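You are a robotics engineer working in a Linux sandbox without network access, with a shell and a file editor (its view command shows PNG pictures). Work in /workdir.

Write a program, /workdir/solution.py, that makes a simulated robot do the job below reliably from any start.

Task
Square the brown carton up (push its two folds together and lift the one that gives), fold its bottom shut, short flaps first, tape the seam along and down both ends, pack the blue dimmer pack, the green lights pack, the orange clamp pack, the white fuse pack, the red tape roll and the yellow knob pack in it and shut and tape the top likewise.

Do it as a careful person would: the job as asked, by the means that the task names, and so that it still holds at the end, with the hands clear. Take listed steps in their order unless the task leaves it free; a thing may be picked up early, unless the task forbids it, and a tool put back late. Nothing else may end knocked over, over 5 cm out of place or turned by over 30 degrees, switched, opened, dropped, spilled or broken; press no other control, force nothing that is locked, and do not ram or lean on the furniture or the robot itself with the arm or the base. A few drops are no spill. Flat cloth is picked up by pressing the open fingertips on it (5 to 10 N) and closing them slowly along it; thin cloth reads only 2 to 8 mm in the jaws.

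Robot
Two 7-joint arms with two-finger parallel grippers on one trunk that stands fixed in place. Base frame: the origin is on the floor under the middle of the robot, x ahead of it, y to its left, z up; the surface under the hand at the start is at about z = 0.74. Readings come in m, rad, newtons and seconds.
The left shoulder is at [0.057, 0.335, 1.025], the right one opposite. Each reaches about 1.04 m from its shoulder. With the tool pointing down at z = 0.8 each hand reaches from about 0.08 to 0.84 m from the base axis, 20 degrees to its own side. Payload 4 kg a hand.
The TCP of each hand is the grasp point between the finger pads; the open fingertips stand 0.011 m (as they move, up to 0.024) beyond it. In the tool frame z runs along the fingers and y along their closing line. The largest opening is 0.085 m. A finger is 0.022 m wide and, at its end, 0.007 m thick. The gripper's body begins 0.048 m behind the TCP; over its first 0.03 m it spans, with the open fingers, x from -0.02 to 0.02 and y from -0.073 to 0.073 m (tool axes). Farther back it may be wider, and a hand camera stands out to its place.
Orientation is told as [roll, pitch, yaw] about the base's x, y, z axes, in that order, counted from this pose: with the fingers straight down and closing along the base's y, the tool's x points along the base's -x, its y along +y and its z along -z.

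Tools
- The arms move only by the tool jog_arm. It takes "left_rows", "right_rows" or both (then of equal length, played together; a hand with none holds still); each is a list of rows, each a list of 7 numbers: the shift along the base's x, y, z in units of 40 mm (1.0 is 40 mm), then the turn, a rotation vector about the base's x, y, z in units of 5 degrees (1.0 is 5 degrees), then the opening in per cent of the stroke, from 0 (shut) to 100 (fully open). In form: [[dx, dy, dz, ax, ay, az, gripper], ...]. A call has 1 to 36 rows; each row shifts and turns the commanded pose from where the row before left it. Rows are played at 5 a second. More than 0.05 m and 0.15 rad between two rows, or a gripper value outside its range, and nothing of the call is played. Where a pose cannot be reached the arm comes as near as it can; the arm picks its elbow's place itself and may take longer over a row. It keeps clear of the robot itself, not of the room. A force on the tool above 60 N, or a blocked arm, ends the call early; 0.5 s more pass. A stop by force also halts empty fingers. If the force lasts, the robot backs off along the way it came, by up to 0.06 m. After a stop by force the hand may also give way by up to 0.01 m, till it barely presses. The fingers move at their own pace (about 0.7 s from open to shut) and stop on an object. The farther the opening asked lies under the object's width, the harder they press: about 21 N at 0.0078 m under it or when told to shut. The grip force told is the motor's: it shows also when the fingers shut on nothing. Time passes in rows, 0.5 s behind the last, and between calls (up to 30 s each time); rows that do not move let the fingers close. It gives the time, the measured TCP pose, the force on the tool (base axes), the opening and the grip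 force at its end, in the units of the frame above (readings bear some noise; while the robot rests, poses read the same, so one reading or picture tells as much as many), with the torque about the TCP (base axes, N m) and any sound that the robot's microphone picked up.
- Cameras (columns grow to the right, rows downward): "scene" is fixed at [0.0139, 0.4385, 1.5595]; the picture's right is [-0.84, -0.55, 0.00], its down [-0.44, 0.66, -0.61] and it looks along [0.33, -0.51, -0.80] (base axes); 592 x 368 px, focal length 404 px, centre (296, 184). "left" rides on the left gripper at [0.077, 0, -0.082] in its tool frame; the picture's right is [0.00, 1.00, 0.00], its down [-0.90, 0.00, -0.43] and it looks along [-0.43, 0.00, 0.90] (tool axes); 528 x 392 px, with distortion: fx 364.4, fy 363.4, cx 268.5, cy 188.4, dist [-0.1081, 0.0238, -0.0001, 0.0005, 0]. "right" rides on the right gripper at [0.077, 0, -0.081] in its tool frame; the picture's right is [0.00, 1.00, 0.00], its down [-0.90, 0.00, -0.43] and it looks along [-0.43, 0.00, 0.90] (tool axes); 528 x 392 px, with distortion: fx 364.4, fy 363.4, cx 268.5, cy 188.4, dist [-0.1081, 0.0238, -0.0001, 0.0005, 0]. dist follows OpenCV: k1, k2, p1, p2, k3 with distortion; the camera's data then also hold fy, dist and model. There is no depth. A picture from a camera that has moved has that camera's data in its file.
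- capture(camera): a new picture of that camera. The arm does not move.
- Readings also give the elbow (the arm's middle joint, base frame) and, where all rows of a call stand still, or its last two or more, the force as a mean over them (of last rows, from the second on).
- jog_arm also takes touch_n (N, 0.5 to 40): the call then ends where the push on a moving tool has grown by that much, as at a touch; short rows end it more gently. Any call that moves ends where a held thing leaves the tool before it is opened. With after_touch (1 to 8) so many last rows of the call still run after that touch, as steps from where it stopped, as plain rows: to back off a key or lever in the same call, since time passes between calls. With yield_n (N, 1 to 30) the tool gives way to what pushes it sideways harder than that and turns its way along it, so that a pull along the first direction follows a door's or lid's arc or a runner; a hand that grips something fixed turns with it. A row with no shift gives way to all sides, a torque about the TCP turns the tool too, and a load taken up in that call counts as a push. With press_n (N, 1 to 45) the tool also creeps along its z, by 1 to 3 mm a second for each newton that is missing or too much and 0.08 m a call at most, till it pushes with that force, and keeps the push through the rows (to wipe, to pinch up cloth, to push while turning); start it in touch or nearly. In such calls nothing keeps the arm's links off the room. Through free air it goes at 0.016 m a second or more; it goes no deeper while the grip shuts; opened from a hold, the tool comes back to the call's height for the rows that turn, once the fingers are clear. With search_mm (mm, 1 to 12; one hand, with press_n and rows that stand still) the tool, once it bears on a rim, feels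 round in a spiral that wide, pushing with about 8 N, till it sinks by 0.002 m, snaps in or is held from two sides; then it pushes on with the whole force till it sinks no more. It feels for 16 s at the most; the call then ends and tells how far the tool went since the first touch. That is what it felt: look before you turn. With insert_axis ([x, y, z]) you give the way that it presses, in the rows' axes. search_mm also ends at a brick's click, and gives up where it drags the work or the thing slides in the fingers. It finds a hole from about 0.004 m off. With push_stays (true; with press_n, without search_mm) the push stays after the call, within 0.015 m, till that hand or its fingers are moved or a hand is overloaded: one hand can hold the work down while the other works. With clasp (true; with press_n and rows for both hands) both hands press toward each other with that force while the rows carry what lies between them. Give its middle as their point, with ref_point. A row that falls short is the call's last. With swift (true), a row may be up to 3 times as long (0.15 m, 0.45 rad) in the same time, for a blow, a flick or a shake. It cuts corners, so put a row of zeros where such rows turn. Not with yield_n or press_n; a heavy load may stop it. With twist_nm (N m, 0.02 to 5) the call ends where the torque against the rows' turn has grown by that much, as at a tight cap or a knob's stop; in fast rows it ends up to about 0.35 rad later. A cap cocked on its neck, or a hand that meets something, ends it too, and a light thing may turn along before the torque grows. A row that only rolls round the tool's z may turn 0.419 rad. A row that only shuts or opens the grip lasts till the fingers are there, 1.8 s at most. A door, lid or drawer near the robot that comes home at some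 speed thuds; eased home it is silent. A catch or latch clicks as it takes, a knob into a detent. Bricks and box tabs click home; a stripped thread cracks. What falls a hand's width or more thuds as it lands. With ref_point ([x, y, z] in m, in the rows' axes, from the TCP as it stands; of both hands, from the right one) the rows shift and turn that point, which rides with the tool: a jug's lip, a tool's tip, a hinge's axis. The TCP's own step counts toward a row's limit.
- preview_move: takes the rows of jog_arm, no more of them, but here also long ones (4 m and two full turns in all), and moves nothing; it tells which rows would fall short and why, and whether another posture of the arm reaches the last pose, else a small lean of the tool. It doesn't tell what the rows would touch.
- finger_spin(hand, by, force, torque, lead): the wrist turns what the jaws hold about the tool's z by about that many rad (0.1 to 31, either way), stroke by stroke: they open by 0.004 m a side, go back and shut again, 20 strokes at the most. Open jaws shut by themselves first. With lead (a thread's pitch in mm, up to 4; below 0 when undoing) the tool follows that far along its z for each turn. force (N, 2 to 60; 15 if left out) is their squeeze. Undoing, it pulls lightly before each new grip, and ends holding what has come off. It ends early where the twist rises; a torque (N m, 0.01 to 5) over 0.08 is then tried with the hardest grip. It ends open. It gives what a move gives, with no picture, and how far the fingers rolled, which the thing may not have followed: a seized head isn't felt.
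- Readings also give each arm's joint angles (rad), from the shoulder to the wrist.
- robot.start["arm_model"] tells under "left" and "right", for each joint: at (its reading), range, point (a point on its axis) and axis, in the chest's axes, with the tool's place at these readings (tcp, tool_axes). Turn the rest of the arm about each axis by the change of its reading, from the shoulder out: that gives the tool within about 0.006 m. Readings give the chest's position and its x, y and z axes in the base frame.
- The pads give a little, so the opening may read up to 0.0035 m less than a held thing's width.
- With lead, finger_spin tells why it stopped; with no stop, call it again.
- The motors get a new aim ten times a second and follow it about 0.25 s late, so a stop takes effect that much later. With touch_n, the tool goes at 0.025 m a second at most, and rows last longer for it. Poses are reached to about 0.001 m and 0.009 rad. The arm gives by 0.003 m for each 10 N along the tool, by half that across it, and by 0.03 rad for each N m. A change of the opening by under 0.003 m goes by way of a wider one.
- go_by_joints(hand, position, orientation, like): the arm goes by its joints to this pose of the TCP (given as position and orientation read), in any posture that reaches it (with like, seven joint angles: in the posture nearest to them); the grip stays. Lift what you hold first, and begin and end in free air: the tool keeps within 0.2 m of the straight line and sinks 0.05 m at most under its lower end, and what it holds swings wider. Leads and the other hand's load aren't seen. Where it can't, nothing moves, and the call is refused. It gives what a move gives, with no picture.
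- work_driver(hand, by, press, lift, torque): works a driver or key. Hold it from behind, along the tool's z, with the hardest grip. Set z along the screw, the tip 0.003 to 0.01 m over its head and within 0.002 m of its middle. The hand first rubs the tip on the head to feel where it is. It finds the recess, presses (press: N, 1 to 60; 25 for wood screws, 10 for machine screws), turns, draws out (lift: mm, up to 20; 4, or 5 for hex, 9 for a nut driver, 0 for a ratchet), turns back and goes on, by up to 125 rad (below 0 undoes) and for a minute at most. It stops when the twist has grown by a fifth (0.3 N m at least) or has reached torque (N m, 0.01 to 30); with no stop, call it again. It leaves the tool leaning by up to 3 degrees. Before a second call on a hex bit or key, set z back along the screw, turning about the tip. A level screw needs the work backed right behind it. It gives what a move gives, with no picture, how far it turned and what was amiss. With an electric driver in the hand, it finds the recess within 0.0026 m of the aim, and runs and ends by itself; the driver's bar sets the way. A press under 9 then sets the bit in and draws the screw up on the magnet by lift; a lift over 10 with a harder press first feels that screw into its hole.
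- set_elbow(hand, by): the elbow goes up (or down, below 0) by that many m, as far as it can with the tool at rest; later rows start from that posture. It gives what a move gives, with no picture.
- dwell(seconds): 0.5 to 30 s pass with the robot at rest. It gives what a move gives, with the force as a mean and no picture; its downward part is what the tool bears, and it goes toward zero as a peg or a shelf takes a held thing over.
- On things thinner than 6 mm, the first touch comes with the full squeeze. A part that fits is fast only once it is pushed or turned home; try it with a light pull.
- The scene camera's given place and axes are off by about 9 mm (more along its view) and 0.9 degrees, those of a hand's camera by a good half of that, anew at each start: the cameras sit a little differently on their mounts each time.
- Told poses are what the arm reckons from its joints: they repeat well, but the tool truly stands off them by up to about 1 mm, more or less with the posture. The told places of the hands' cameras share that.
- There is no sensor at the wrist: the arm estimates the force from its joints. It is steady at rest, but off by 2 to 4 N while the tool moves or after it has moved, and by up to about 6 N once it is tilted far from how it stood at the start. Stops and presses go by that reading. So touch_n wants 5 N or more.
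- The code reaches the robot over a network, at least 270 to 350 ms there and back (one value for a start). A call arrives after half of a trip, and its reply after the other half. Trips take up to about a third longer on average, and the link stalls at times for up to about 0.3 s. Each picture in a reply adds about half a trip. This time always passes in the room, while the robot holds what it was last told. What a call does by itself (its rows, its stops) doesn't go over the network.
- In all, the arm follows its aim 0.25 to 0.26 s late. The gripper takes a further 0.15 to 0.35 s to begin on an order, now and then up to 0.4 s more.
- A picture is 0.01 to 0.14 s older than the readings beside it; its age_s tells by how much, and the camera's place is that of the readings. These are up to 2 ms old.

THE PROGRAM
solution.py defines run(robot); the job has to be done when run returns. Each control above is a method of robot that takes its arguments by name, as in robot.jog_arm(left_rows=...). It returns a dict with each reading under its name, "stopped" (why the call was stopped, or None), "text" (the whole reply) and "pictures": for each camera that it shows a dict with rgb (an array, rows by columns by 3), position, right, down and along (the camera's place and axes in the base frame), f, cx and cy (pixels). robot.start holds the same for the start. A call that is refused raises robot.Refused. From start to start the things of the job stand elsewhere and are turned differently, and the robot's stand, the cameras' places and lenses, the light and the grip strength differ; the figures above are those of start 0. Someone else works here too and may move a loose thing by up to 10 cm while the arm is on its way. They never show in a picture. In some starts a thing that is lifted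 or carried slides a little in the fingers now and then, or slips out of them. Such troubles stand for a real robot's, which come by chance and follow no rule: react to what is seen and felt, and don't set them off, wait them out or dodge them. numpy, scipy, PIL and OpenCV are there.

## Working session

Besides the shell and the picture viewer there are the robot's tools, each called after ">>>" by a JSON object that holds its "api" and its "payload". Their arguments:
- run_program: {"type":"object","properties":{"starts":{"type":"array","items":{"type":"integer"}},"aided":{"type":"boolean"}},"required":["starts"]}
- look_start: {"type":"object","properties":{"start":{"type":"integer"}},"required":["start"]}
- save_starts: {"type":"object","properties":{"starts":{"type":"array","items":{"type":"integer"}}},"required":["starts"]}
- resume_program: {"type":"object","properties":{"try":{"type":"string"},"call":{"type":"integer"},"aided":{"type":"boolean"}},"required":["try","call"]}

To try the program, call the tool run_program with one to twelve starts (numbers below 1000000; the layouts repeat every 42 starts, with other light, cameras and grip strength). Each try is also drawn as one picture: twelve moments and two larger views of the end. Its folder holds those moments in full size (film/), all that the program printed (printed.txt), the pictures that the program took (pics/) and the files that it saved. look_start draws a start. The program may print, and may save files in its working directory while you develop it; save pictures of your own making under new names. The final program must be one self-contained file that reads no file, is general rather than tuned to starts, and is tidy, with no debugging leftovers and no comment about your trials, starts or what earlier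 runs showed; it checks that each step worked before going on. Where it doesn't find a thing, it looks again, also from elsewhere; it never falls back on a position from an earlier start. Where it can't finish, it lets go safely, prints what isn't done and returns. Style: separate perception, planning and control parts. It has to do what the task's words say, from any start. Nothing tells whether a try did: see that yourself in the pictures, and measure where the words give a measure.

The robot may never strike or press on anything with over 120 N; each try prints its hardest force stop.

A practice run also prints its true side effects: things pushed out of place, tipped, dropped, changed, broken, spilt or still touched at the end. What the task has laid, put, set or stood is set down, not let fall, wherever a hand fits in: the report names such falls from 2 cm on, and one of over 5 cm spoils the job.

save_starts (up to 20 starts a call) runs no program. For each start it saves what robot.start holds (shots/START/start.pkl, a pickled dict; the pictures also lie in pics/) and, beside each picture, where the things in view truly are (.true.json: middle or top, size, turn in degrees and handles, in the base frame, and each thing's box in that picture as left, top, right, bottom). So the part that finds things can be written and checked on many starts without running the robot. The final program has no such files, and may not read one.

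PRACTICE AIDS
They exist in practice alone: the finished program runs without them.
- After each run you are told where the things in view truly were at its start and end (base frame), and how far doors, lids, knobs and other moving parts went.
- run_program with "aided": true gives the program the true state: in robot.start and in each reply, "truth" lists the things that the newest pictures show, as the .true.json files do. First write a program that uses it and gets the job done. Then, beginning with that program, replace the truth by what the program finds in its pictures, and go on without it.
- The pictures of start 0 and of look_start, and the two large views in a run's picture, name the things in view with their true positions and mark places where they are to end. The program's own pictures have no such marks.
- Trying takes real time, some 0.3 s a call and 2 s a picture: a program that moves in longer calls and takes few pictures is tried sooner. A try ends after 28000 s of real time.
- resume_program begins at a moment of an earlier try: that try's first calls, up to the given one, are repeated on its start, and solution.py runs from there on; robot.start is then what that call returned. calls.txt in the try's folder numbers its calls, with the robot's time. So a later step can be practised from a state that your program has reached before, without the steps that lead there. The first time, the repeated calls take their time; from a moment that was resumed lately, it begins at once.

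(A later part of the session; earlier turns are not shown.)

```bash
cd /workdir; cat > tmp/tab2.py <<'E'
import json,glob,pickle
seen={}
for i in [19,40,41,20,1,43,30,14,5,18,24,28,39]+list(range(44)):
    for c in ['scene','left','right']:
        for t in json.load(open(f'shots/{i}/pics/000_{c}.true.json'))['things']:
            if t['name'] not in seen:
                seen[t['name']]=1
                t.pop('box',None)
                print(i,t)
for i in range(44):
    d=pickle.load(open(f'shots/{i}/start.pkl','rb'))
    p=d['pictures']['scene']
    print(i,p['position'].round(2),p['along'].round(2),p['f'],d['left_position'],d['right_position'],d['chest position'], d['pictures']['left']['f'],d['pictures']['right']['f'])
E
python3 tmp/tab2.py;python3 -c "
import cv2,numpy as np
ims=[cv2.imread(f'shots/{i}/pics/000_scene.png') for i in range(44)]
cv2.imwrite('tmp/b.png',np.vstack([np.hstack(ims[18+r*3:18+r*3+3]) for r in range(4)]))
cv2.imwrite('tmp/c.png',np.vstack([np.hstack(ims[30+r*3:30+r*3+3]) for r in range(4)]))
"
```

```text
19 {'name': 'brown carton', 'centre': [0.37, -0.125, 0.742], 'size': [0.2, 0.101, 0.004], 'yaw': -90.0, 'tilt': 0, 'foot_top_z': [0.74, 0.743]}
19 {'name': 'blue dimmer pack', 'centre': [0.49, 0.192, 0.771], 'size': [0.072, 0.05, 0.04], 'yaw': -88.0, 'tilt': 0, 'foot_top_z': [0.751, 0.791]}
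19 {'name': 'brown carton inside', 'top': [0.325, -0.125, 0.813], 'size': [0.188, 0.128], 'yaw': -90.0}
19 {'name': 'green lights pack', 'centre': [0.49, 0.086, 0.771], 'size': [0.076, 0.052, 0.04], 'yaw': -92.0, 'tilt': 0, 'foot_top_z': [0.751, 0.791]}
19 {'name': 'orange clamp pack', 'centre': [0.39, 0.192, 0.766], 'size': [0.06, 0.042, 0.03], 'yaw': -93.0, 'tilt': 0, 'foot_top_z': [0.751, 0.781]}
19 {'name': 'white fuse pack', 'centre': [0.39, 0.086, 0.762], 'size': [0.054, 0.036, 0.022], 'yaw': -86.0, 'tilt': 0, 'foot_top_z': [0.751, 0.773]}
19 {'name': 'red tape roll', 'centre': [0.292, 0.192, 0.76], 'size': [0.054, 0.054, 0.019], 'yaw': -90.0, 'tilt': 0, 'foot_top_z': [0.751, 0.77]}
19 {'name': 'yellow knob pack', 'centre': [0.292, 0.086, 0.765], 'size': [0.046, 0.046, 0.028], 'yaw': -94.0, 'tilt': 0, 'foot_top_z': [0.751, 0.779]}
19 {'name': 'carton leaflet', 'centre': [0.66, -0.195, 0.873], 'size': [0.42, 0.193, 0.265], 'yaw': -90.0, 'tilt': 0, 'foot_top_z': [0.74, 1.005]}
19 {'name': 'brown carton back top flap', 'centre': [0.456, -0.265, 0.751], 'handles': [[0.484, -0.265, 0.751]], 'moves': 'turns', 'axis': [0.0, 1.0, 0.0], 'pivot': [0.421, -0.265, 0.751], 'now': 0.0, 'shut_open': [90.0, 0.0]}
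19 {'name': 'brown carton back wall', 'centre': [0.37, -0.265, 0.751], 'moves': 'turns', 'axis': [-1.0, 0.0, 0.0], 'pivot': [0.37, -0.365, 0.749], 'now': 178.0, 'shut_open': [90.0, 0.0]}
19 {'name': 'brown carton front top flap', 'centre': [0.456, -0.125, 0.742], 'handles': [[0.484, -0.125, 0.742]], 'moves': 'turns', 'axis': [0.0, -1.0, 0.0], 'pivot': [0.421, -0.125, 0.742], 'now': 0.0, 'shut_open': [90.0, 0.0]}
19 {'name': 'brown carton left top flap', 'centre': [0.452, -0.095, 0.748], 'handles': [[0.48, -0.095, 0.748]], 'moves': 'turns', 'axis': [0.0, 1.0, -0.03], 'pivot': [0.417, -0.095, 0.748], 'now': 0.0, 'shut_open': [90.0, 0.0]}
19 {'name': 'brown carton left wall', 'centre': [0.37, -0.095, 0.748], 'moves': 'turns', 'axis': [-1.0, 0.0, 0.0], 'pivot': [0.37, -0.165, 0.749], 'now': 2.0, 'shut_open': [90.0, 0.0]}
19 {'name': 'goods board', 'centre': [0.39, 0.14, 0.745], 'size': [0.2, 0.29, 0.011], 'yaw': -90.0, 'tilt': 0, 'foot_top_z': [0.74, 0.751]}
19 {'name': 'brown carton back bottom flap', 'centre': [0.284, -0.265, 0.751], 'handles': [[0.256, -0.297, 0.751]], 'moves': 'turns', 'axis': [0.0, -1.0, 0.0], 'pivot': [0.319, -0.265, 0.751], 'now': 0.0, 'shut_open': [90.0, 0.0]}
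40 {'name': 'brown carton left bottom flap', 'centre': [0.338, -0.095, 0.748], 'handles': [[0.31, -0.117, 0.749]], 'moves': 'turns', 'axis': [0.0, -1.0, 0.03], 'pivot': [0.373, -0.095, 0.748], 'now': 0.0, 'shut_open': [90.0, 0.0]}
40 {'name': 'brown carton front bottom flap', 'centre': [0.334, -0.125, 0.742], 'handles': [[0.306, -0.093, 0.742]], 'moves': 'turns', 'axis': [0.0, 1.0, 0.0], 'pivot': [0.369, -0.125, 0.742], 'now': 0.0, 'shut_open': [90.0, 0.0]}
14 {'name': 'blue tape gun', 'centre': [0.41, -0.575, 0.769], 'size': [0.307, 0.125, 0.058], 'yaw': 0.0, 'tilt': 0, 'foot_top_z': [0.74, 0.798], 'handles': [[0.316, -0.592, 0.769]]}
5 {'name': 'blue t-shirt', 'centre': [0.652, 0.333, 0.788], 'corners': [[0.504, 0.397, 0.751], [0.551, 0.249, 0.746], [0.728, 0.27, 0.805], [0.723, 0.424, 0.747]], 'top_z': 0.888, 'own_corners': [[0.644, 0.428, 0.748], [0.671, 0.323, 0.746], [0.523, 0.414, 0.756], [0.712, 0.403, 0.745]], 'lies_open': 0.12, 'neck': [0.62, 0.223, 0.748]}
28 {'name': 'brown carton right top flap', 'centre': [0.51, -0.443, 0.744], 'handles': [[0.537, -0.437, 0.744]], 'moves': 'turns', 'axis': [0.21, -0.98, 0.03], 'pivot': [0.475, -0.45, 0.744], 'now': -0.0, 'shut_open': [90.0, 0.0]}
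28 {'name': 'brown carton right wall', 'centre': [0.429, -0.46, 0.744], 'moves': 'turns', 'axis': [-0.98, -0.21, 0.0], 'pivot': [0.415, -0.391, 0.743], 'now': 2.0, 'shut_open': [90.0, 0.0]}
3 {'name': 'grey laundry basket', 'centre': [0.73, 0.225, 0.785], 'size': [0.3, 0.23, 0.09], 'yaw': -180.0, 'tilt': 0, 'foot_top_z': [0.74, 0.83]}
35 {'name': 'brown carton right bottom flap', 'centre': [0.566, -0.303, 0.744], 'handles': [[0.545, -0.275, 0.743]], 'moves': 'turns', 'axis': [0.22, 0.97, -0.03], 'pivot': [0.601, -0.311, 0.744], 'now': -0.0, 'shut_open': [90.0, 0.0]}
0 [0.01 0.44 1.56] [ 0.33 -0.51 -0.8 ] 403.9 [0.4136, 0.2001, 1.082] [0.502, -0.2083, 1.0457] [0.0001, 0.0001, 1.0248] 364.4 364.4
1 [ 0.06 -0.03  1.71] [ 0.39 -0.05 -0.92] 505.5 [0.4533, 0.0766, 1.0246] [0.4714, -0.2711, 1.0165] [0.0001, 0.0002, 1.0248] 364.4 364.4
2 [0.08 0.59 1.32] [ 0.5  -0.66 -0.56] 505.5 [0.4972, 0.2192, 0.9967] [0.5533, -0.2948, 0.9738] [0.0, 0.0001, 1.0248] 364.4 364.4
3 [0.18 0.19 1.58] [ 0.31 -0.47 -0.83] 420.2 [0.5354, 0.092, 0.9931] [0.4484, -0.3066, 1.0543] [-0.0002, -0.0001, 1.0248] 364.4 364.4
4 [0.   0.29 1.58] [ 0.4  -0.34 -0.85] 450.7 [0.4993, 0.2149, 1.061] [0.4322, -0.1571, 1.0616] [-0.0, 0.0001, 1.0249] 364.4 364.4
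5 [0.01 0.37 1.52] [ 0.38 -0.52 -0.77] 442.0 [0.519, 0.1612, 1.0359] [0.5182, -0.3542, 0.9754] [-0.0001, 0.0001, 1.0248] 364.4 364.4
6 [ 0.13 -0.1   1.71] [ 0.32  0.05 -0.95] 505.5 [0.4411, 0.1301, 1.0812] [0.5038, -0.204, 1.0217] [-0.0001, -0.0, 1.0247] 364.4 364.4
7 [-0.06  0.32  1.55] [ 0.43 -0.45 -0.78] 432.1 [0.5318, 0.1119, 0.9865] [0.5106, -0.3647, 0.9826] [0.0, -0.0002, 1.0249] 364.4 364.4
8 [0.06 0.46 1.6 ] [ 0.29 -0.56 -0.78] 505.5 [0.4925, 0.2295, 0.9776] [0.5056, -0.1991, 1.0148] [0.0, -0.0001, 1.0249] 364.4 364.4
9 [0.   0.37 1.51] [ 0.41 -0.51 -0.76] 452.8 [0.4275, 0.1691, 1.0633] [0.5436, -0.3121, 0.9906] [-0.0001, 0.0001, 1.0247] 364.4 364.4
10 [0.03 0.33 1.59] [ 0.33 -0.5  -0.8 ] 435.6 [0.4419, 0.1263, 1.0462] [0.4913, -0.2322, 1.0448] [0.0002, 0.0, 1.0248] 364.4 364.4
11 [-0.2   0.32  1.37] [ 0.63 -0.52 -0.58] 505.5 [0.4578, 0.0453, 1.0005] [0.5419, -0.3861, 1.0089] [-0.0001, -0.0001, 1.0248] 364.4 364.4
12 [ 0.14 -0.08  1.7 ] [ 0.38  0.05 -0.93] 501.9 [0.5094, 0.191, 1.0502] [0.4635, -0.2841, 1.0405] [0.0, -0.0, 1.0248] 364.4 364.4
13 [-0.09  0.33  1.6 ] [ 0.46 -0.38 -0.81] 464.5 [0.5034, 0.2051, 1.0425] [0.4316, -0.1612, 1.0828] [0.0, -0.0001, 1.0247] 364.4 364.4
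14 [-0.19  0.4   1.38] [ 0.62 -0.54 -0.57] 505.5 [0.4343, 0.1507, 1.0607] [0.5357, -0.3249, 1.0091] [-0.0002, 0.0001, 1.0249] 364.4 364.4
15 [0.01 0.26 1.56] [ 0.47 -0.4  -0.79] 417.4 [0.5112, 0.1843, 1.0389] [0.49, -0.3209, 1.0042] [0.0, 0.0001, 1.0247] 364.4 364.4
16 [-0.02  0.31  1.55] [ 0.38 -0.45 -0.81] 473.3 [0.4542, 0.0766, 1.082] [0.4913, -0.2325, 1.0009] [-0.0001, -0.0001, 1.0249] 364.4 364.4
17 [-0.08  0.44  1.39] [ 0.4  -0.68 -0.61] 505.0 [0.5423, 0.0339, 1.0605] [0.5099, -0.3645, 0.9792] [0.0, 0.0, 1.0247] 364.4 364.4
18 [ 0.02 -0.47  1.59] [ 0.38  0.5  -0.78] 505.5 [0.5222, 0.151, 1.0013] [0.5435, -0.3123, 0.9736] [-0.0001, -0.0001, 1.0247] 364.4 364.4
19 [ 0.02 -0.23  1.68] [ 0.38  0.25 -0.89] 473.7 [0.5204, 0.1561, 1.0357] [0.4849, -0.2454, 1.0] [0.0001, 0.0, 1.0248] 364.4 364.4
20 [-0.02  0.34  1.43] [ 0.5  -0.57 -0.65] 496.5 [0.4528, 0.0791, 1.0393] [0.4511, -0.3031, 1.0464] [0.0001, 0.0001, 1.0247] 364.4 364.4
21 [-0.01  0.36  1.54] [ 0.41 -0.49 -0.77] 429.4 [0.5188, 0.1617, 1.0101] [0.4592, -0.2913, 1.055] [0.0001, -0.0001, 1.0247] 364.4 364.4
22 [0.02 0.14 1.6 ] [ 0.4  -0.36 -0.85] 341.3 [0.5427, 0.0266, 1.0675] [0.4658, -0.591, 1.0365] [0.0001, 0.0001, 1.0247] 364.4 364.4
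23 [-0.04  0.38  1.5 ] [ 0.46 -0.48 -0.75] 503.4 [0.4961, 0.2218, 0.9792] [0.4319, -0.1568, 1.0509] [-0.0002, -0.0, 1.0249] 364.4 364.4
24 [-0.   -0.65  1.54] [ 0.34  0.5  -0.8 ] 505.5 [0.3761, 0.0027, 1.0422] [0.4451, -0.4414, 1.0515] [-0.0001, -0.0, 1.0249] 364.4 364.4
25 [-0.06  0.31  1.59] [ 0.38 -0.41 -0.83] 467.3 [0.4317, 0.159, 1.0682] [0.4843, -0.2476, 0.9892] [-0.0001, 0.0001, 1.0247] 364.4 364.4
26 [-0.01  0.42  1.48] [ 0.46 -0.51 -0.73] 505.5 [0.4867, 0.2418, 0.9893] [0.5228, -0.1481, 1.0161] [0.0001, -0.0001, 1.0247] 364.4 364.4
27 [-0.02  0.28  1.63] [ 0.39 -0.39 -0.84] 456.4 [0.5324, 0.1083, 1.0129] [0.4851, -0.2436, 1.0515] [-0.0001, 0.0001, 1.0248] 364.4 364.4
28 [0.01 0.2  1.62] [ 0.35 -0.41 -0.84] 353.8 [0.4591, 0.0291, 0.9881] [0.519, -0.5451, 0.9974] [0.0001, 0.0, 1.0247] 364.4 364.4
29 [0.25 0.59 1.33] [ 0.26 -0.78 -0.57] 477.7 [0.5279, 0.1285, 1.0039] [0.4863, -0.2419, 0.9908] [0.0, 0.0001, 1.025] 364.4 364.4
30 [0.03 0.5  1.54] [ 0.34 -0.6  -0.72] 505.5 [0.4662, 0.2804, 1.0737] [0.5143, -0.1737, 1.0306] [0.0003, -0.0, 1.0249] 364.4 364.4
31 [-0.01  0.5   1.49] [ 0.39 -0.57 -0.72] 456.6 [0.4875, 0.2399, 1.0453] [0.5292, -0.1239, 1.027] [-0.0, -0.0, 1.0248] 364.4 364.4
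32 [-0.1  0.3  1.5] [ 0.53 -0.42 -0.74] 422.0 [0.5138, 0.178, 0.9823] [0.4761, -0.2622, 1.0764] [-0.0, 0.0001, 1.0248] 364.4 364.4
33 [-0.12  0.32  1.39] [ 0.61 -0.51 -0.61] 505.5 [0.3755, 0.0332, 1.0515] [0.4393, -0.3194, 1.0492] [0.0, -0.0002, 1.0247] 364.4 364.4
34 [ 0.06 -0.07  1.7 ] [ 0.34 -0.01 -0.94] 485.3 [0.4491, 0.0969, 1.0815] [0.4712, -0.271, 1.0047] [0.0001, -0.0001, 1.0247] 364.4 364.4
35 [ 0.3  -0.62  1.5 ] [ 0.42  0.52 -0.75] 505.5 [0.5164, 0.1694, 0.9759] [0.4885, -0.2377, 1.0277] [0.0001, -0.0001, 1.0248] 364.4 364.4
36 [ 0.09 -0.23  1.71] [ 0.36  0.23 -0.9 ] 489.8 [0.4813, 0.2525, 1.0691] [0.4852, -0.2457, 1.0708] [0.0001, -0.0, 1.0247] 364.4 364.4
37 [-0.06  0.33  1.42] [ 0.48 -0.6  -0.64] 505.5 [0.376, -0.0004, 1.0234] [0.4671, -0.4293, 1.0022] [0.0, -0.0, 1.0249] 364.4 364.4
38 [-0.08  0.18  1.56] [ 0.47 -0.41 -0.78] 429.7 [0.3764, -0.0089, 1.0072] [0.4304, -0.456, 1.0802] [-0.0, 0.0002, 1.0247] 364.4 364.4
39 [-0.09  0.43  1.36] [ 0.45 -0.67 -0.58] 486.8 [0.5393, 0.0662, 1.08] [0.5164, -0.3557, 1.0295] [-0.0, -0.0, 1.0247] 364.4 364.4
40 [-0.08  0.39  1.49] [ 0.54 -0.46 -0.7 ] 489.9 [0.4842, 0.2479, 1.077] [0.4305, -0.1622, 1.0809] [0.0001, -0.0, 1.0249] 364.4 364.4
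41 [0.08 0.42 1.54] [ 0.33 -0.51 -0.8 ] 504.9 [0.4985, 0.2166, 1.0134] [0.4381, -0.1411, 1.0496] [0.0001, 0.0002, 1.0247] 364.4 364.4
42 [0.01 1.11 1.1 ] [ 0.33 -0.93 -0.19] 505.5 [0.4837, 0.2475, 1.0559] [0.4338, -0.1551, 1.0535] [-0.0001, -0.0001, 1.0248] 364.4 364.4
43 [-0.06  0.3   1.54] [ 0.49 -0.43 -0.76] 483.9 [0.5383, 0.0717, 1.0566] [0.4633, -0.2834, 1.0498] [-0.0, -0.0001, 1.0247] 364.4 364.4
```

View /workdir/tmp/c.png

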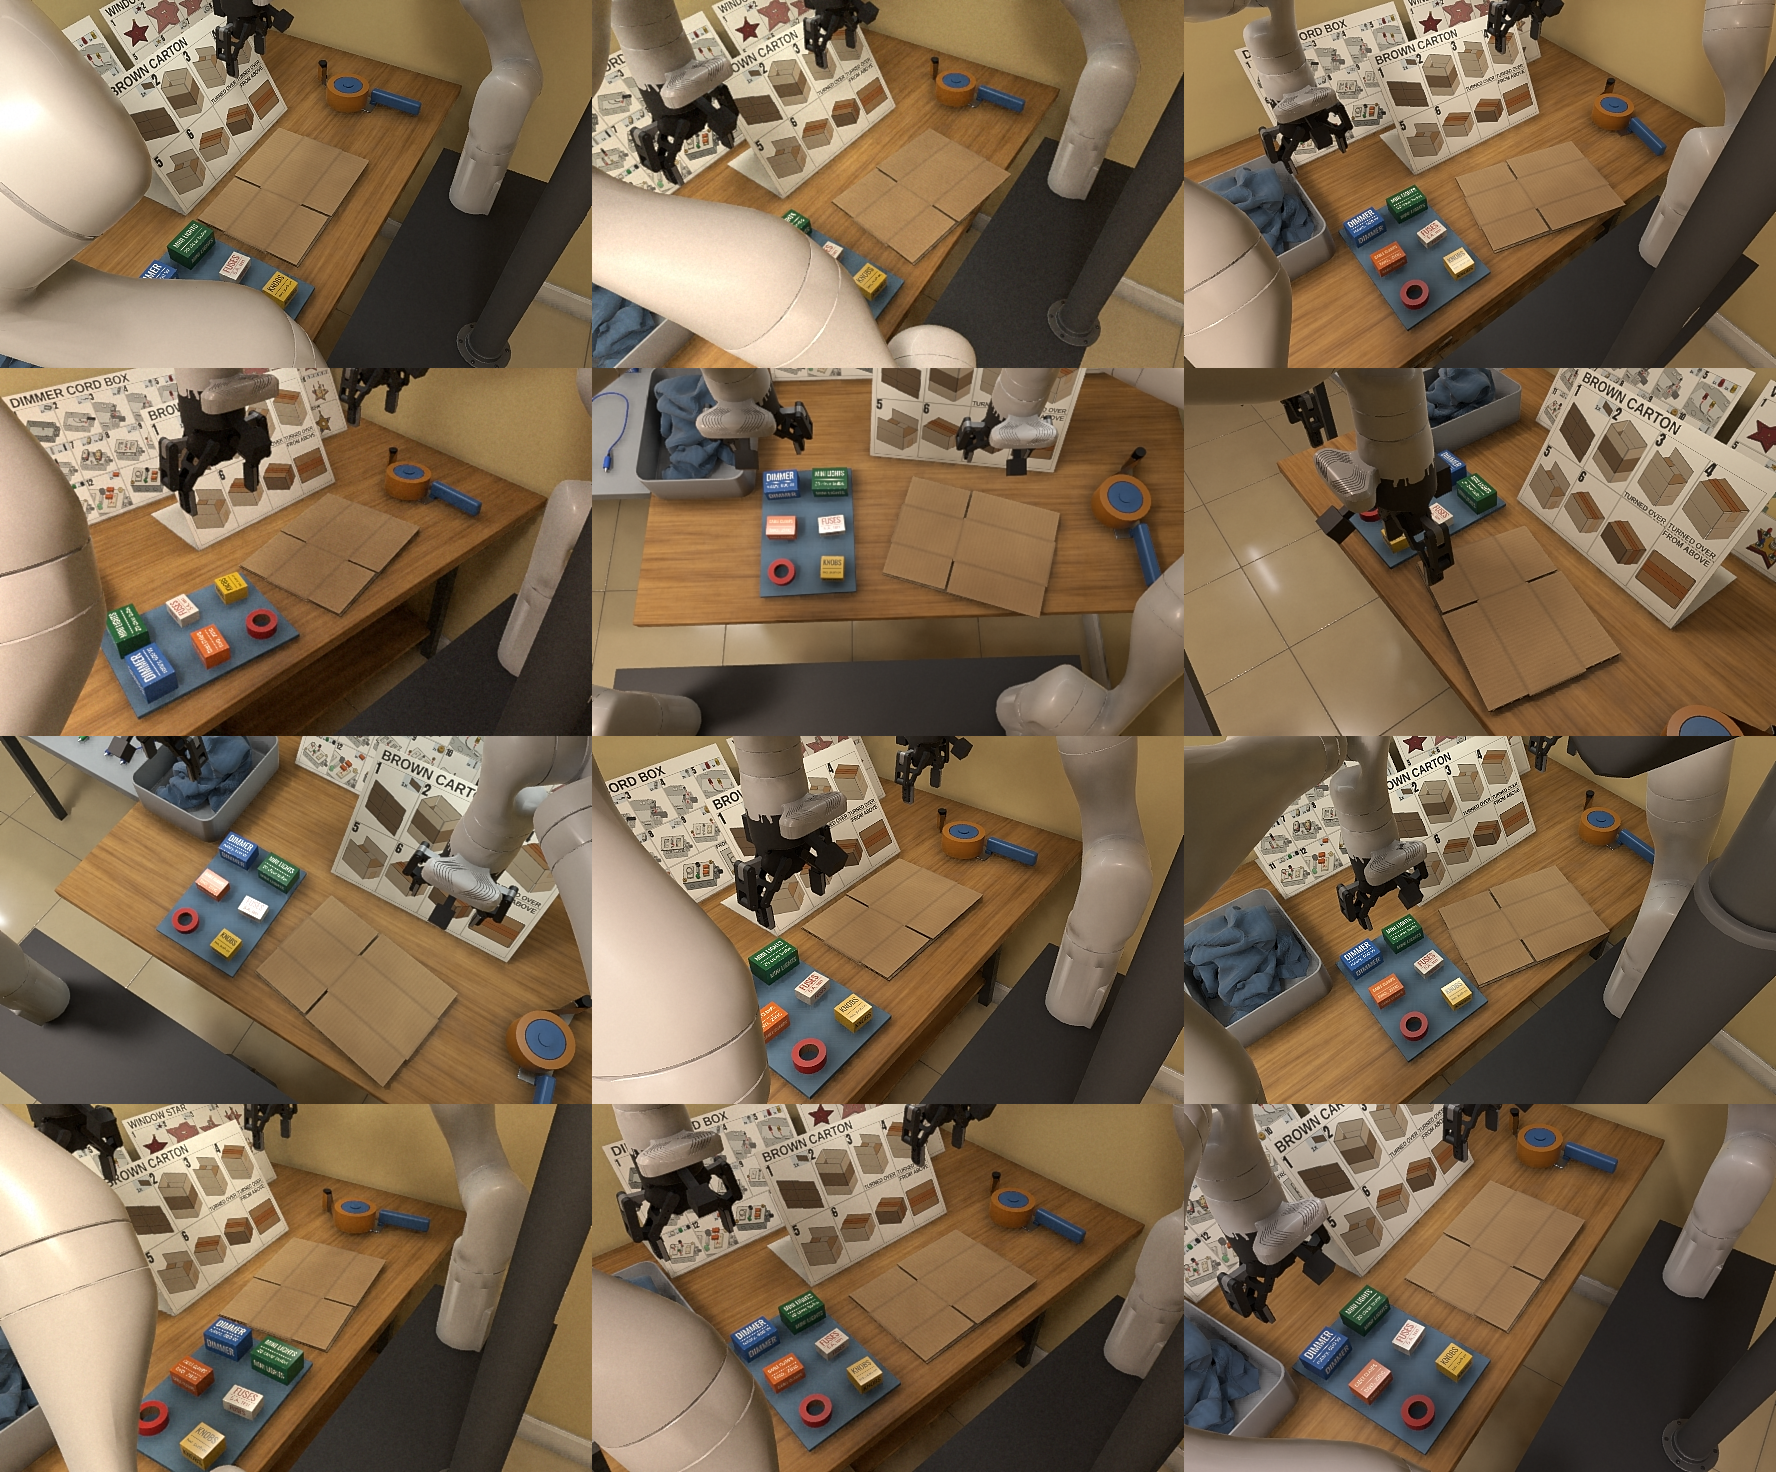

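```bash
cd /workdir; cat > solution.py <<'E'
import numpy as np, time, pickle
from scipy.spatial.transform import Rotation as Rot
import cv2
R0=np.diag([-1.,1,-1])
def ori(rpy): return Rot.from_euler('xyz',rpy).as_matrix()@R0
def deg(r,p,y): return ori(np.radians([r,p,y]))
class A:
    def __init__(s,robot):
        s.r=robot; s.last=robot.start
        s.g={'left':100,'right':100}
    def pose(s,h): return np.array(s.last[h+'_position']),ori(s.last[h+'_orientation'])
    def go(s,h,p,R,g=None):
        p0,Ra=s.pose(h)
        if g is not None: s.g[h]=g
        d=np.array(p)-p0; w=Rot.from_matrix(R@Ra.T).as_rotvec()
        n=int(max(np.linalg.norm(d)/0.04,np.linalg.norm(w)/0.12))+1
        rows=[[*(d/n/0.04),*(np.degrees(w)/n/5),s.g[h]]]*n
        t=time.time()
        s.last=s.r.jog_arm(**{h+'_rows':[list(map(float,r)) for r in rows]})
        print(h,n,'real',time.time()-t,'t',s.last['t'],s.last[h+'_position'],s.last[h+'_orientation'],s.last['stopped'],list(s.last.get('pictures',{})))
        return s.last
def run(robot):
    a=A(robot)
    print(dir(robot))
    print(robot.start.get('truth'))
    r=a.go('right',[0.42,-0.2,1.0],deg(0,-35,0))
    print(r['text']); print(r.keys())
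    c=robot.capture(camera='right'); print(c['text'],c.keys())
    a.go('right',[0.45,-0.1,0.97],deg(0,-35,0)); robot.capture(camera='right')
    a.go('right',[0.45,-0.29,0.97],deg(0,-35,0)); robot.capture(camera='right')
    a.go('right',[0.36,-0.53,1.0],deg(0,0,0)); c=robot.capture(camera='right')
    print(c.get('truth'))
    a.go('right',[0.45,-0.53,0.86],deg(0,0,0)); robot.capture(camera='right')
    a.go('right',[0.50,-0.50,0.84],deg(0,20,0)); robot.capture(camera='right')
    a.go('right',[0.36,-0.53,0.86],deg(0,0,0)); robot.capture(camera='right')
    a.go('right',[0.46,-0.43,0.86],deg(0,0,0))
    a.go('right',[0.46,-0.40,0.82],deg(0,-20,-90)); robot.capture(camera='right')
    print(robot.preview_move(right_rows=[[0,0,1,0,0,0,100],[20,0,0,0,0,0,100]]))
E
```

```text
(no output)
```

>>> {"api": "run_program", "payload": {"starts": [19], "aided": true}}

```text
start 19: the program ran to its end; ended at 24 s after 18 calls; force stops 0; side effects: none; picture: runs/005_start19/film.png
truly, at the start (base frame, m): brown carton middle [0.37, -0.125, 0.742], turned -90.0 degrees; blue dimmer pack middle [0.49, 0.192, 0.771], turned -88.0 degrees; brown carton inside top [0.325, -0.125, 0.813], turned -90.0 degrees; green lights pack middle [0.49, 0.086, 0.771], turned -92.0 degrees; orange clamp pack middle [0.39, 0.192, 0.766], turned -93.0 degrees; white fuse pack middle [0.39, 0.086, 0.762], turned -86.0 degrees; red tape roll middle [0.292, 0.192, 0.76], turned -90.0 degrees; yellow knob pack middle [0.292, 0.086, 0.765], turned -94.0 degrees; carton leaflet middle [0.66, -0.195, 0.873], turned -90.0 degrees; brown carton back top flap middle [0.456, -0.265, 0.751], turned to 0.0 degrees (shut 90.0, open 0.0); brown carton back wall middle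 [0.37, -0.265, 0.751], turned to 178.0 degrees (shut 90.0, open 0.0); brown carton front top flap middle [0.456, -0.125, 0.742], turned to 0.0 degrees (shut 90.0, open 0.0); brown carton left top flap middle [0.452, -0.095, 0.748], turned to 0.0 degrees (shut 90.0, open 0.0); brown carton left wall middle [0.37, -0.095, 0.748], turned to 2.0 degrees (shut 90.0, open 0.0); goods board middle [0.39, 0.14, 0.745], turned -90.0 degrees; brown carton back bottom flap middle [0.284, -0.265, 0.751], turned to 0.0 degrees (shut 90.0, open 0.0)
truly, at the end (base frame, m): brown carton middle [0.37, -0.125, 0.742], turned -90.0 degrees; blue dimmer pack middle [0.49, 0.192, 0.771], turned -88.0 degrees; brown carton inside top [0.325, -0.125, 0.813], turned -90.0 degrees; green lights pack middle [0.49, 0.086, 0.771], turned -92.0 degrees; orange clamp pack middle [0.39, 0.192, 0.766], turned -93.0 degrees; white fuse pack middle [0.39, 0.086, 0.762], turned -86.0 degrees; red tape roll middle [0.292, 0.192, 0.76], turned -90.0 degrees; yellow knob pack middle [0.292, 0.086, 0.765], turned -94.0 degrees; blue tape gun middle [0.41, -0.525, 0.769], turned 0.0 degrees; brown carton back top flap middle [0.456, -0.265, 0.751], turned to 0.0 degrees (shut 90.0, open 0.0); brown carton back wall middle [0.37, -0.265, 0.751], turned to 178.0 degrees (shut 90.0, open 0.0); brown carton back bottom flap middle [0.284, -0.265, 0.751], turned to 0.0 degrees (shut 90.0, open 0.0); carton leaflet middle [0.66, -0.195, 0.873], turned -90.0 degrees; brown carton front top flap middle [0.456, -0.125, 0.742], turned to 0.0 degrees (shut 90.0, open 0.0); brown carton left top flap middle [0.452, -0.095, 0.748], turned to 0.0 degrees (shut 90.0, open 0.0); goods board middle [0.39, 0.14, 0.745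], turned -90.0 degrees
truly, parts that move: brown carton back top flap turns from 90 (shut) to 0 (open) degrees: 0 at the start, 0 to 0 on the way, 0 at the end; brown carton back wall turns from 90 (shut) to 0 (open) degrees: 178 at the start, 178 to 178 on the way, 178 at the end; brown carton front top flap turns from 90 (shut) to 0 (open) degrees: 0 at the start, 0 to 0 on the way, 0 at the end; brown carton left top flap turns from 90 (shut) to 0 (open) degrees: 0 at the start, 0 to 0 on the way, 0 at the end; brown carton left wall turns from 90 (shut) to 0 (open) degrees: 2 at the start, 2 to 2 on the way, 2 at the end; brown carton back bottom flap turns from 90 (shut) to 0 (open) degrees: 0 at the start, 0 to 0 on the way, 0 at the end; brown carton front bottom flap turns from 90 (shut) to 0 (open) degrees: 0 at the start, 0 to 0 on the way, 0 at the end; brown carton left bottom flap turns from 90 (shut) to 0 (open) degrees: 0 at the start, 0 to 0 on the way, 0 at the end
771], 'size': [0.072, 0.05, 0.04], 'yaw': -88.0, 'tilt': 0, 'foot_top_z': [0.751, 0.791]}, {'name': 'brown carton inside', 'top': [0.325, -0.125, 0.813], 'size': [0.188, 0.128], 'yaw': -90.0}, {'name': 'green lights pack', 'centre': [0.49, 0.086, 0.771], 'size': [0.076, 0.052, 0.04], 'yaw': -92.0, 'tilt': 0, 'foot_top_z': [0.751, 0.791]}, {'name': 'orange clamp pack', 'centre': [0.39, 0.192, 0.766], 'size': [0.06, 0.042, 0.03], 'yaw': -93.0, 'tilt': 0, 'foot_top_z': [0.751, 0.781]}, {'name': 'white fuse pack', 'centre': [0.39, 0.086, 0.762], 'size': [0.054, 0.036, 0.022], 'yaw': -86.0, 'tilt': 0, 'foot_top_z': [0.751, 0.773]}, {'name': 'red tape roll', 'centre': [0.292, 0.192, 0.76], 'size': [0.054, 0.054, 0.019], 'yaw': -90.0, 'tilt': 0, 'foot_top_z': [0.751, 0.77]}, {'name': 'yellow knob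 pack', 'centre': [0.292, 0.086, 0.765], 'size': [0.046, 0.046, 0.028], 'yaw': -94.0, 'tilt': 0, 'foot_top_z': [0.751, 0.779]}, {'name': 'blue tape gun', 'centre': [0.41, -0.525, 0.769], 'size': [0.307, 0.125, 0.058], 'yaw': 0.0, 'tilt': 0, 'foot_top_z': [0.74, 0.798], 'handles': [[0.316, -0.542, 0.769]]}, {'name': 'brown carton back top flap', 'centre': [0.456, -0.265, 0.751], 'handles': [[0.484, -0.265, 0.751]], 'moves': 'turns', 'axis': [0.0, 1.0, 0.0], 'pivot': [0.421, -0.265, 0.751], 'now': 0.0, 'shut_open': [90.0, 0.0]}, {'name': 'brown carton back wall', 'centre': [0.37, -0.265, 0.751], 'moves': 'turns', 'axis': [-1.0, 0.0, 0.0], 'pivot': [0.37, -0.365, 0.749], 'now': 178.0, 'shut_open': [90.0, 0.0]}, {'name': 'brown carton back bottom flap', 'centre': [0.284, -0.265, 0.751], 'handles': [[0.256, -0.297, 0.751]], 'moves': 'turns', 'axis': [0.0, -1.0, 0.0], 'pivot': [0.319, -0.265, 0.751], 'now': 0.0, 'shut_open': [90.0, 0.0]}, {'name': 'carton leaflet', 'centre': [0.66, -0.195, 0.873], 'size': [0.42, 0.193, 0.265], 'yaw': -90.0, 'tilt': 0, 'foot_top_z': [0.74, 1.005]}, {'name': 'brown carton front top flap', 'centre': [0.456, -0.125, 0.742], 'handles': [[0.484, -0.125, 0.742]], 'moves': 'turns', 'axis': [0.0, -1.0, 0.0], 'pivot': [0.421, -0.125, 0.742], 'now': 0.0, 'shut_open': [90.0, 0.0]}, {'name': 'brown carton left top flap', 'centre': [0.452, -0.095, 0.748], 'handles': [[0.48, -0.095, 0.748]], 'moves': 'turns', 'axis': [0.0, 1.0, -0.03], 'pivot': [0.417, -0.095, 0.748], 'now': 0.0, 'shut_open': [90.0, 0.0]}, {'name': 'goods board', 'centre': [0.39, 0.14, 0.745], 'size': [0.2, 0.29, 0.011], 'yaw': -90.0, 'tilt': 0, 'foot_top_z': [0.74, 0.751]}], 'pictures': {}}
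```

```bash
cd /workdir; ls -R runs/005_start19; cut -c1-700 runs/005_start19/printed.txt; cat runs/005_start19/calls.txt | cut -c1-300
```

```text
runs/005_start19:
calls.txt
film
film.png
pics
printed.txt
solution.py

runs/005_start19/film:
00_0s.png
01_0s.png
02_5s.png
03_5s.png
04_10s.png
05_10s.png
06_17s.png
07_17s.png
08_23s.png
09_23s.png
10_24s.png
11_24s.png

runs/005_start19/pics:
000_left.json
000_left.png
000_right.json
000_right.png
000_scene.json
000_scene.png
002_right.json
002_right.png
004_right.json
004_right.png
007_right.json
007_right.png
010_right.json
010_right.png
012_right.json
012_right.png
014_right.json
014_right.png
017_right.json
017_right.png
021_right.json
021_right.png
['Refused', '__class__', '__delattr__', '__dict__', '__dir__', '__doc__', '__eq__', '__firstlineno__', '__format__', '__ge__', '__getattr__', '__getattribute__', '__getstate__', '__gt__', '__hash__', '__init__', '__init_subclass__', '__le__', '__lt__', '__module__', '__ne__', '__new__', '__reduce__', '__reduce_ex__', '__repr__', '__setattr__', '__sizeof__', '__static_attributes__', '__str__', '__subclasshook__', '__weakref__', '_answer', '_n', 'start']
[{'name': 'brown carton', 'centre': [0.37, -0.125, 0.742], 'size': [0.2, 0.101, 0.004], 'yaw': -90.0, 'tilt': 0, 'foot_top_z': [0.74, 0.743]}, {'name': 'blue dimmer pack', 'centre': [0.49, 0.192, 0.771], 'size': [0.072, 0.05, 0.04], 'yaw': -88.0, 'tilt': 0, 'foot_top_z': [0.751, 0.791]}, {'name': 'brown carton inside', 'top': [0.325, -0.125, 0.813], 'size': [0.188, 0.128], 'yaw': -90.0}, {'name': 'green lights pack', 'centre': [0.49, 0.086, 0.771], 'size': [0.076, 0.052, 0.04], 'yaw': -92.0, 'tilt': 0, 'foot_top_z': [0.751, 0.791]}, {'name': 'orange clamp pack', 'centre': [0.39, 0.192, 0.766], 'size': [0.06, 0.042, 0.03],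 'yaw': -93.0, 'tilt': 0, 'foot_top_z': [0.751, 0.781]}, {'name': 'whit
right 6 real 2.0373435020446777 t 1.9 [0.4196, -0.1997, 1.0] [0.005, -0.611, -0.007] None []
t: 1.9
left_position: [0.5204, 0.1561, 1.0357]
left_orientation: [0.0, 0.0, 0.0]
left_ft_force: [1.6, -2.2, 0.2]
left_wrist_torque: [0.26, 0.25, 0.03]
left_width: 0.0852
left_grasp_force: 0.0
left_joint angles: [-0.051, 0.548, -0.719, 1.288, 0.353, 1.433, 2.499]
left_elbow: [0.275, 0.348, 1.386]
right_position: [0.4196, -0.1997, 1.0]
right_orientation: [0.005, -0.611, -0.007]
right_ft_force: [0.2, -0.4, 0.0]
right_wrist_torque: [0.05, 0.16, 0.16]
right_width: 0.0852
right_grasp_force: 0.0
right_joint angles: [-0.506, -0.084, -1.021, 2.262, 0.545, 0.442, 2.164]
right_elbow: [0.0211, -0.3179, 1.444]
right joints allow a turn about the tool's z of: [3.84, -0.873]
chest position: [0.0001, 0.0, 1.0248]
chest axes: [[1.0, 0.0, 0.0], [0.0, 1.0, 0.0], [0.0, 0.0, 1.0]]
dict_keys(['stopped', 'text', 't', 'left_position', 'left_orientation', 'left_ft_force', 'left_wrist_torque', 'left_width', 'left_grasp_force', 'left_joint angles', 'left_elbow', 'right_position', 'right_orientation', 'right_ft_force', 'right_wrist_torque', 'right_width', 'right_grasp_force', 'right_joint angles', 'right_elbow', "right joints allow a turn about the tool's z of", 'chest position', 'chest axes', 'truth', 'pictures'])
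taken dict_keys(['stopped', 'text', 'taken', 'truth', 'pictures'])
right 3 real 1.9531381130218506 t 4.7 [0.4501, -0.0997, 0.9696] [-0.003, -0.609, 0.007] None []
right 5 real 2.280534029006958 t 7.3 [0.4505, -0.291, 0.9704] [-0.002, -0.611, 0.002] None []
right 7 real 2.588063955307007 t 10.2 [0.3598, -0.529, 1.0001] [0.011, -0.007, 0.003] None []
[{'name': 'brown carton', 'centre': [0.37, -0.125, 0.742], 'size': [0.2, 0.101, 0.004], 'yaw': -90.0, 'tilt': 0, 'foot_top_z': [0.74, 0.743]}, {'name': 'blue dimmer pack', 'centre': [0.49, 0.192, 0.771], 'size': [0.072, 0.05, 0.04], 'yaw': -88.0, 'tilt': 0, 'foot_top_z': [0.751, 0.791]}, {'name': 'brown carton inside', 'top': [0.325, -0.125, 0.813], 'size': [0.188, 0.128], 'yaw': -90.0}, {'name': 'green lights pack', 'centre': [0.49, 0.086, 0.771], 'size': [0.076, 0.052, 0.04], 'yaw': -92.0, 'tilt': 0, 'foot_top_z': [0.751, 0.791]}, {'name': 'orange clamp pack', 'centre': [0.39, 0.192, 0.766], 'size': [0.06, 0.042, 0.03], 'yaw': -93.0, 'tilt': 0, 'foot_top_z': [0.751, 0.781]}, {'name': 'whit
right 5 real 1.9689311981201172 t 12.6 [0.4505, -0.5294, 0.8596] [-0.01, 0.009, 0.002] None []
right 3 real 1.3304736614227295 t 14.6 [0.4996, -0.5016, 0.8408] [-0.004, 0.351, -0.011] None []
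right 4 real 1.7432177066802979 t 16.7 [0.3597, -0.5293, 0.8605] [-0.003, -0.009, 0.004] None []
right 4 real 1.8388569355010986 t 18.9 [0.4602, -0.4301, 0.8587] [-0.003, 0.005, 0.0] None []
right 14 real 2.8863494396209717 t 22.6 [0.4604, -0.401, 0.8197] [0.003, -0.354, -1.572] None []
{'stopped': None, 'text': 'right hand would fall short: row 2 (row 2: joint 4 at its end (1 is at the shoulder); short by 0.475 m and 0.0 rad; no clear posture reaches the last pose from here)', 'right hand would fall short': 'row 2 (row 2: joint 4 at its end (1 is at the shoulder); short by 0.475 m and 0.0 rad; no clear posture reaches the last pose from here)', 'truth': [{'name': 'brown carton', 'centre': [0.37, -0.125, 0.742], 'size': [0.2, 0.101, 0.004], 'yaw': -90.0, 'tilt': 0, 'foot_top_z': [0.74, 0.743]}, {'name': 'blue dimmer pack', 'centre': [0.49, 0.192, 0.771], 'size': [0.072, 0.05, 0.04], 'yaw': -88.0, 'tilt': 0, 'foot_top_z': [0.751, 0.791]}, {'name': 'brown carton inside', 'top
1 1.9 s jog_arm
2 2.2 s capture
3 4.7 s jog_arm
4 5.1 s capture
5 7.3 s jog_arm
6 7.7 s capture
7 10.2 s jog_arm
8 10.6 s capture
9 12.6 s jog_arm
10 13.0 s capture
11 14.6 s jog_arm
12 14.9 s capture
13 16.7 s jog_arm
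14 17.1 s capture
15 18.9 s jog_arm
16 22.6 s jog_arm
17 22.9 s capture
18 23.4 s preview_move
```

```bash
cd /workdir; cat > tmp/mont.py <<'E'
import sys,cv2,numpy as np
# usage: mont.py out cols scale files...
out,cols,sc=sys.argv[1],int(sys.argv[2]),float(sys.argv[3])
ims=[]
for f in sys.argv[4:]:
    im=cv2.imread(f); im=cv2.resize(im,None,fx=sc,fy=sc,interpolation=cv2.INTER_CUBIC if sc>1 else cv2.INTER_AREA)
    cv2.putText(im,f.split('/')[-1][:-4],(4,16),0,0.55,(0,255,255),1,cv2.LINE_AA); ims.append(im)
H=max(i.shape[0] for i in ims);W=max(i.shape[1] for i in ims)
ims=[cv2.copyMakeBorder(i,0,H-i.shape[0],0,W-i.shape[1],0) for i in ims]
while len(ims)%cols: ims.append(np.zeros_like(ims[0]))
cv2.imwrite(out,np.vstack([np.hstack(ims[i:i+cols]) for i in range(0,len(ims),cols)]))
E
python3 - <<'E'
import cv2,numpy as np
p='runs/005_start19/pics/'
ims=[cv2.resize(cv2.rotate(cv2.imread(p+f'{n:03d}_right.png'),cv2.ROTATE_180),None,fx=1.8,fy=1.8,interpolation=cv2.INTER_CUBIC) for n in (4,7)]
cv2.imwrite('tmp/a.png',np.hstack(ims))
E
python3 tmp/mont.py tmp/b.png 2 1.7 runs/005_start19/pics/{010,012,014,021}_right.png
```

```text
(no output)
```

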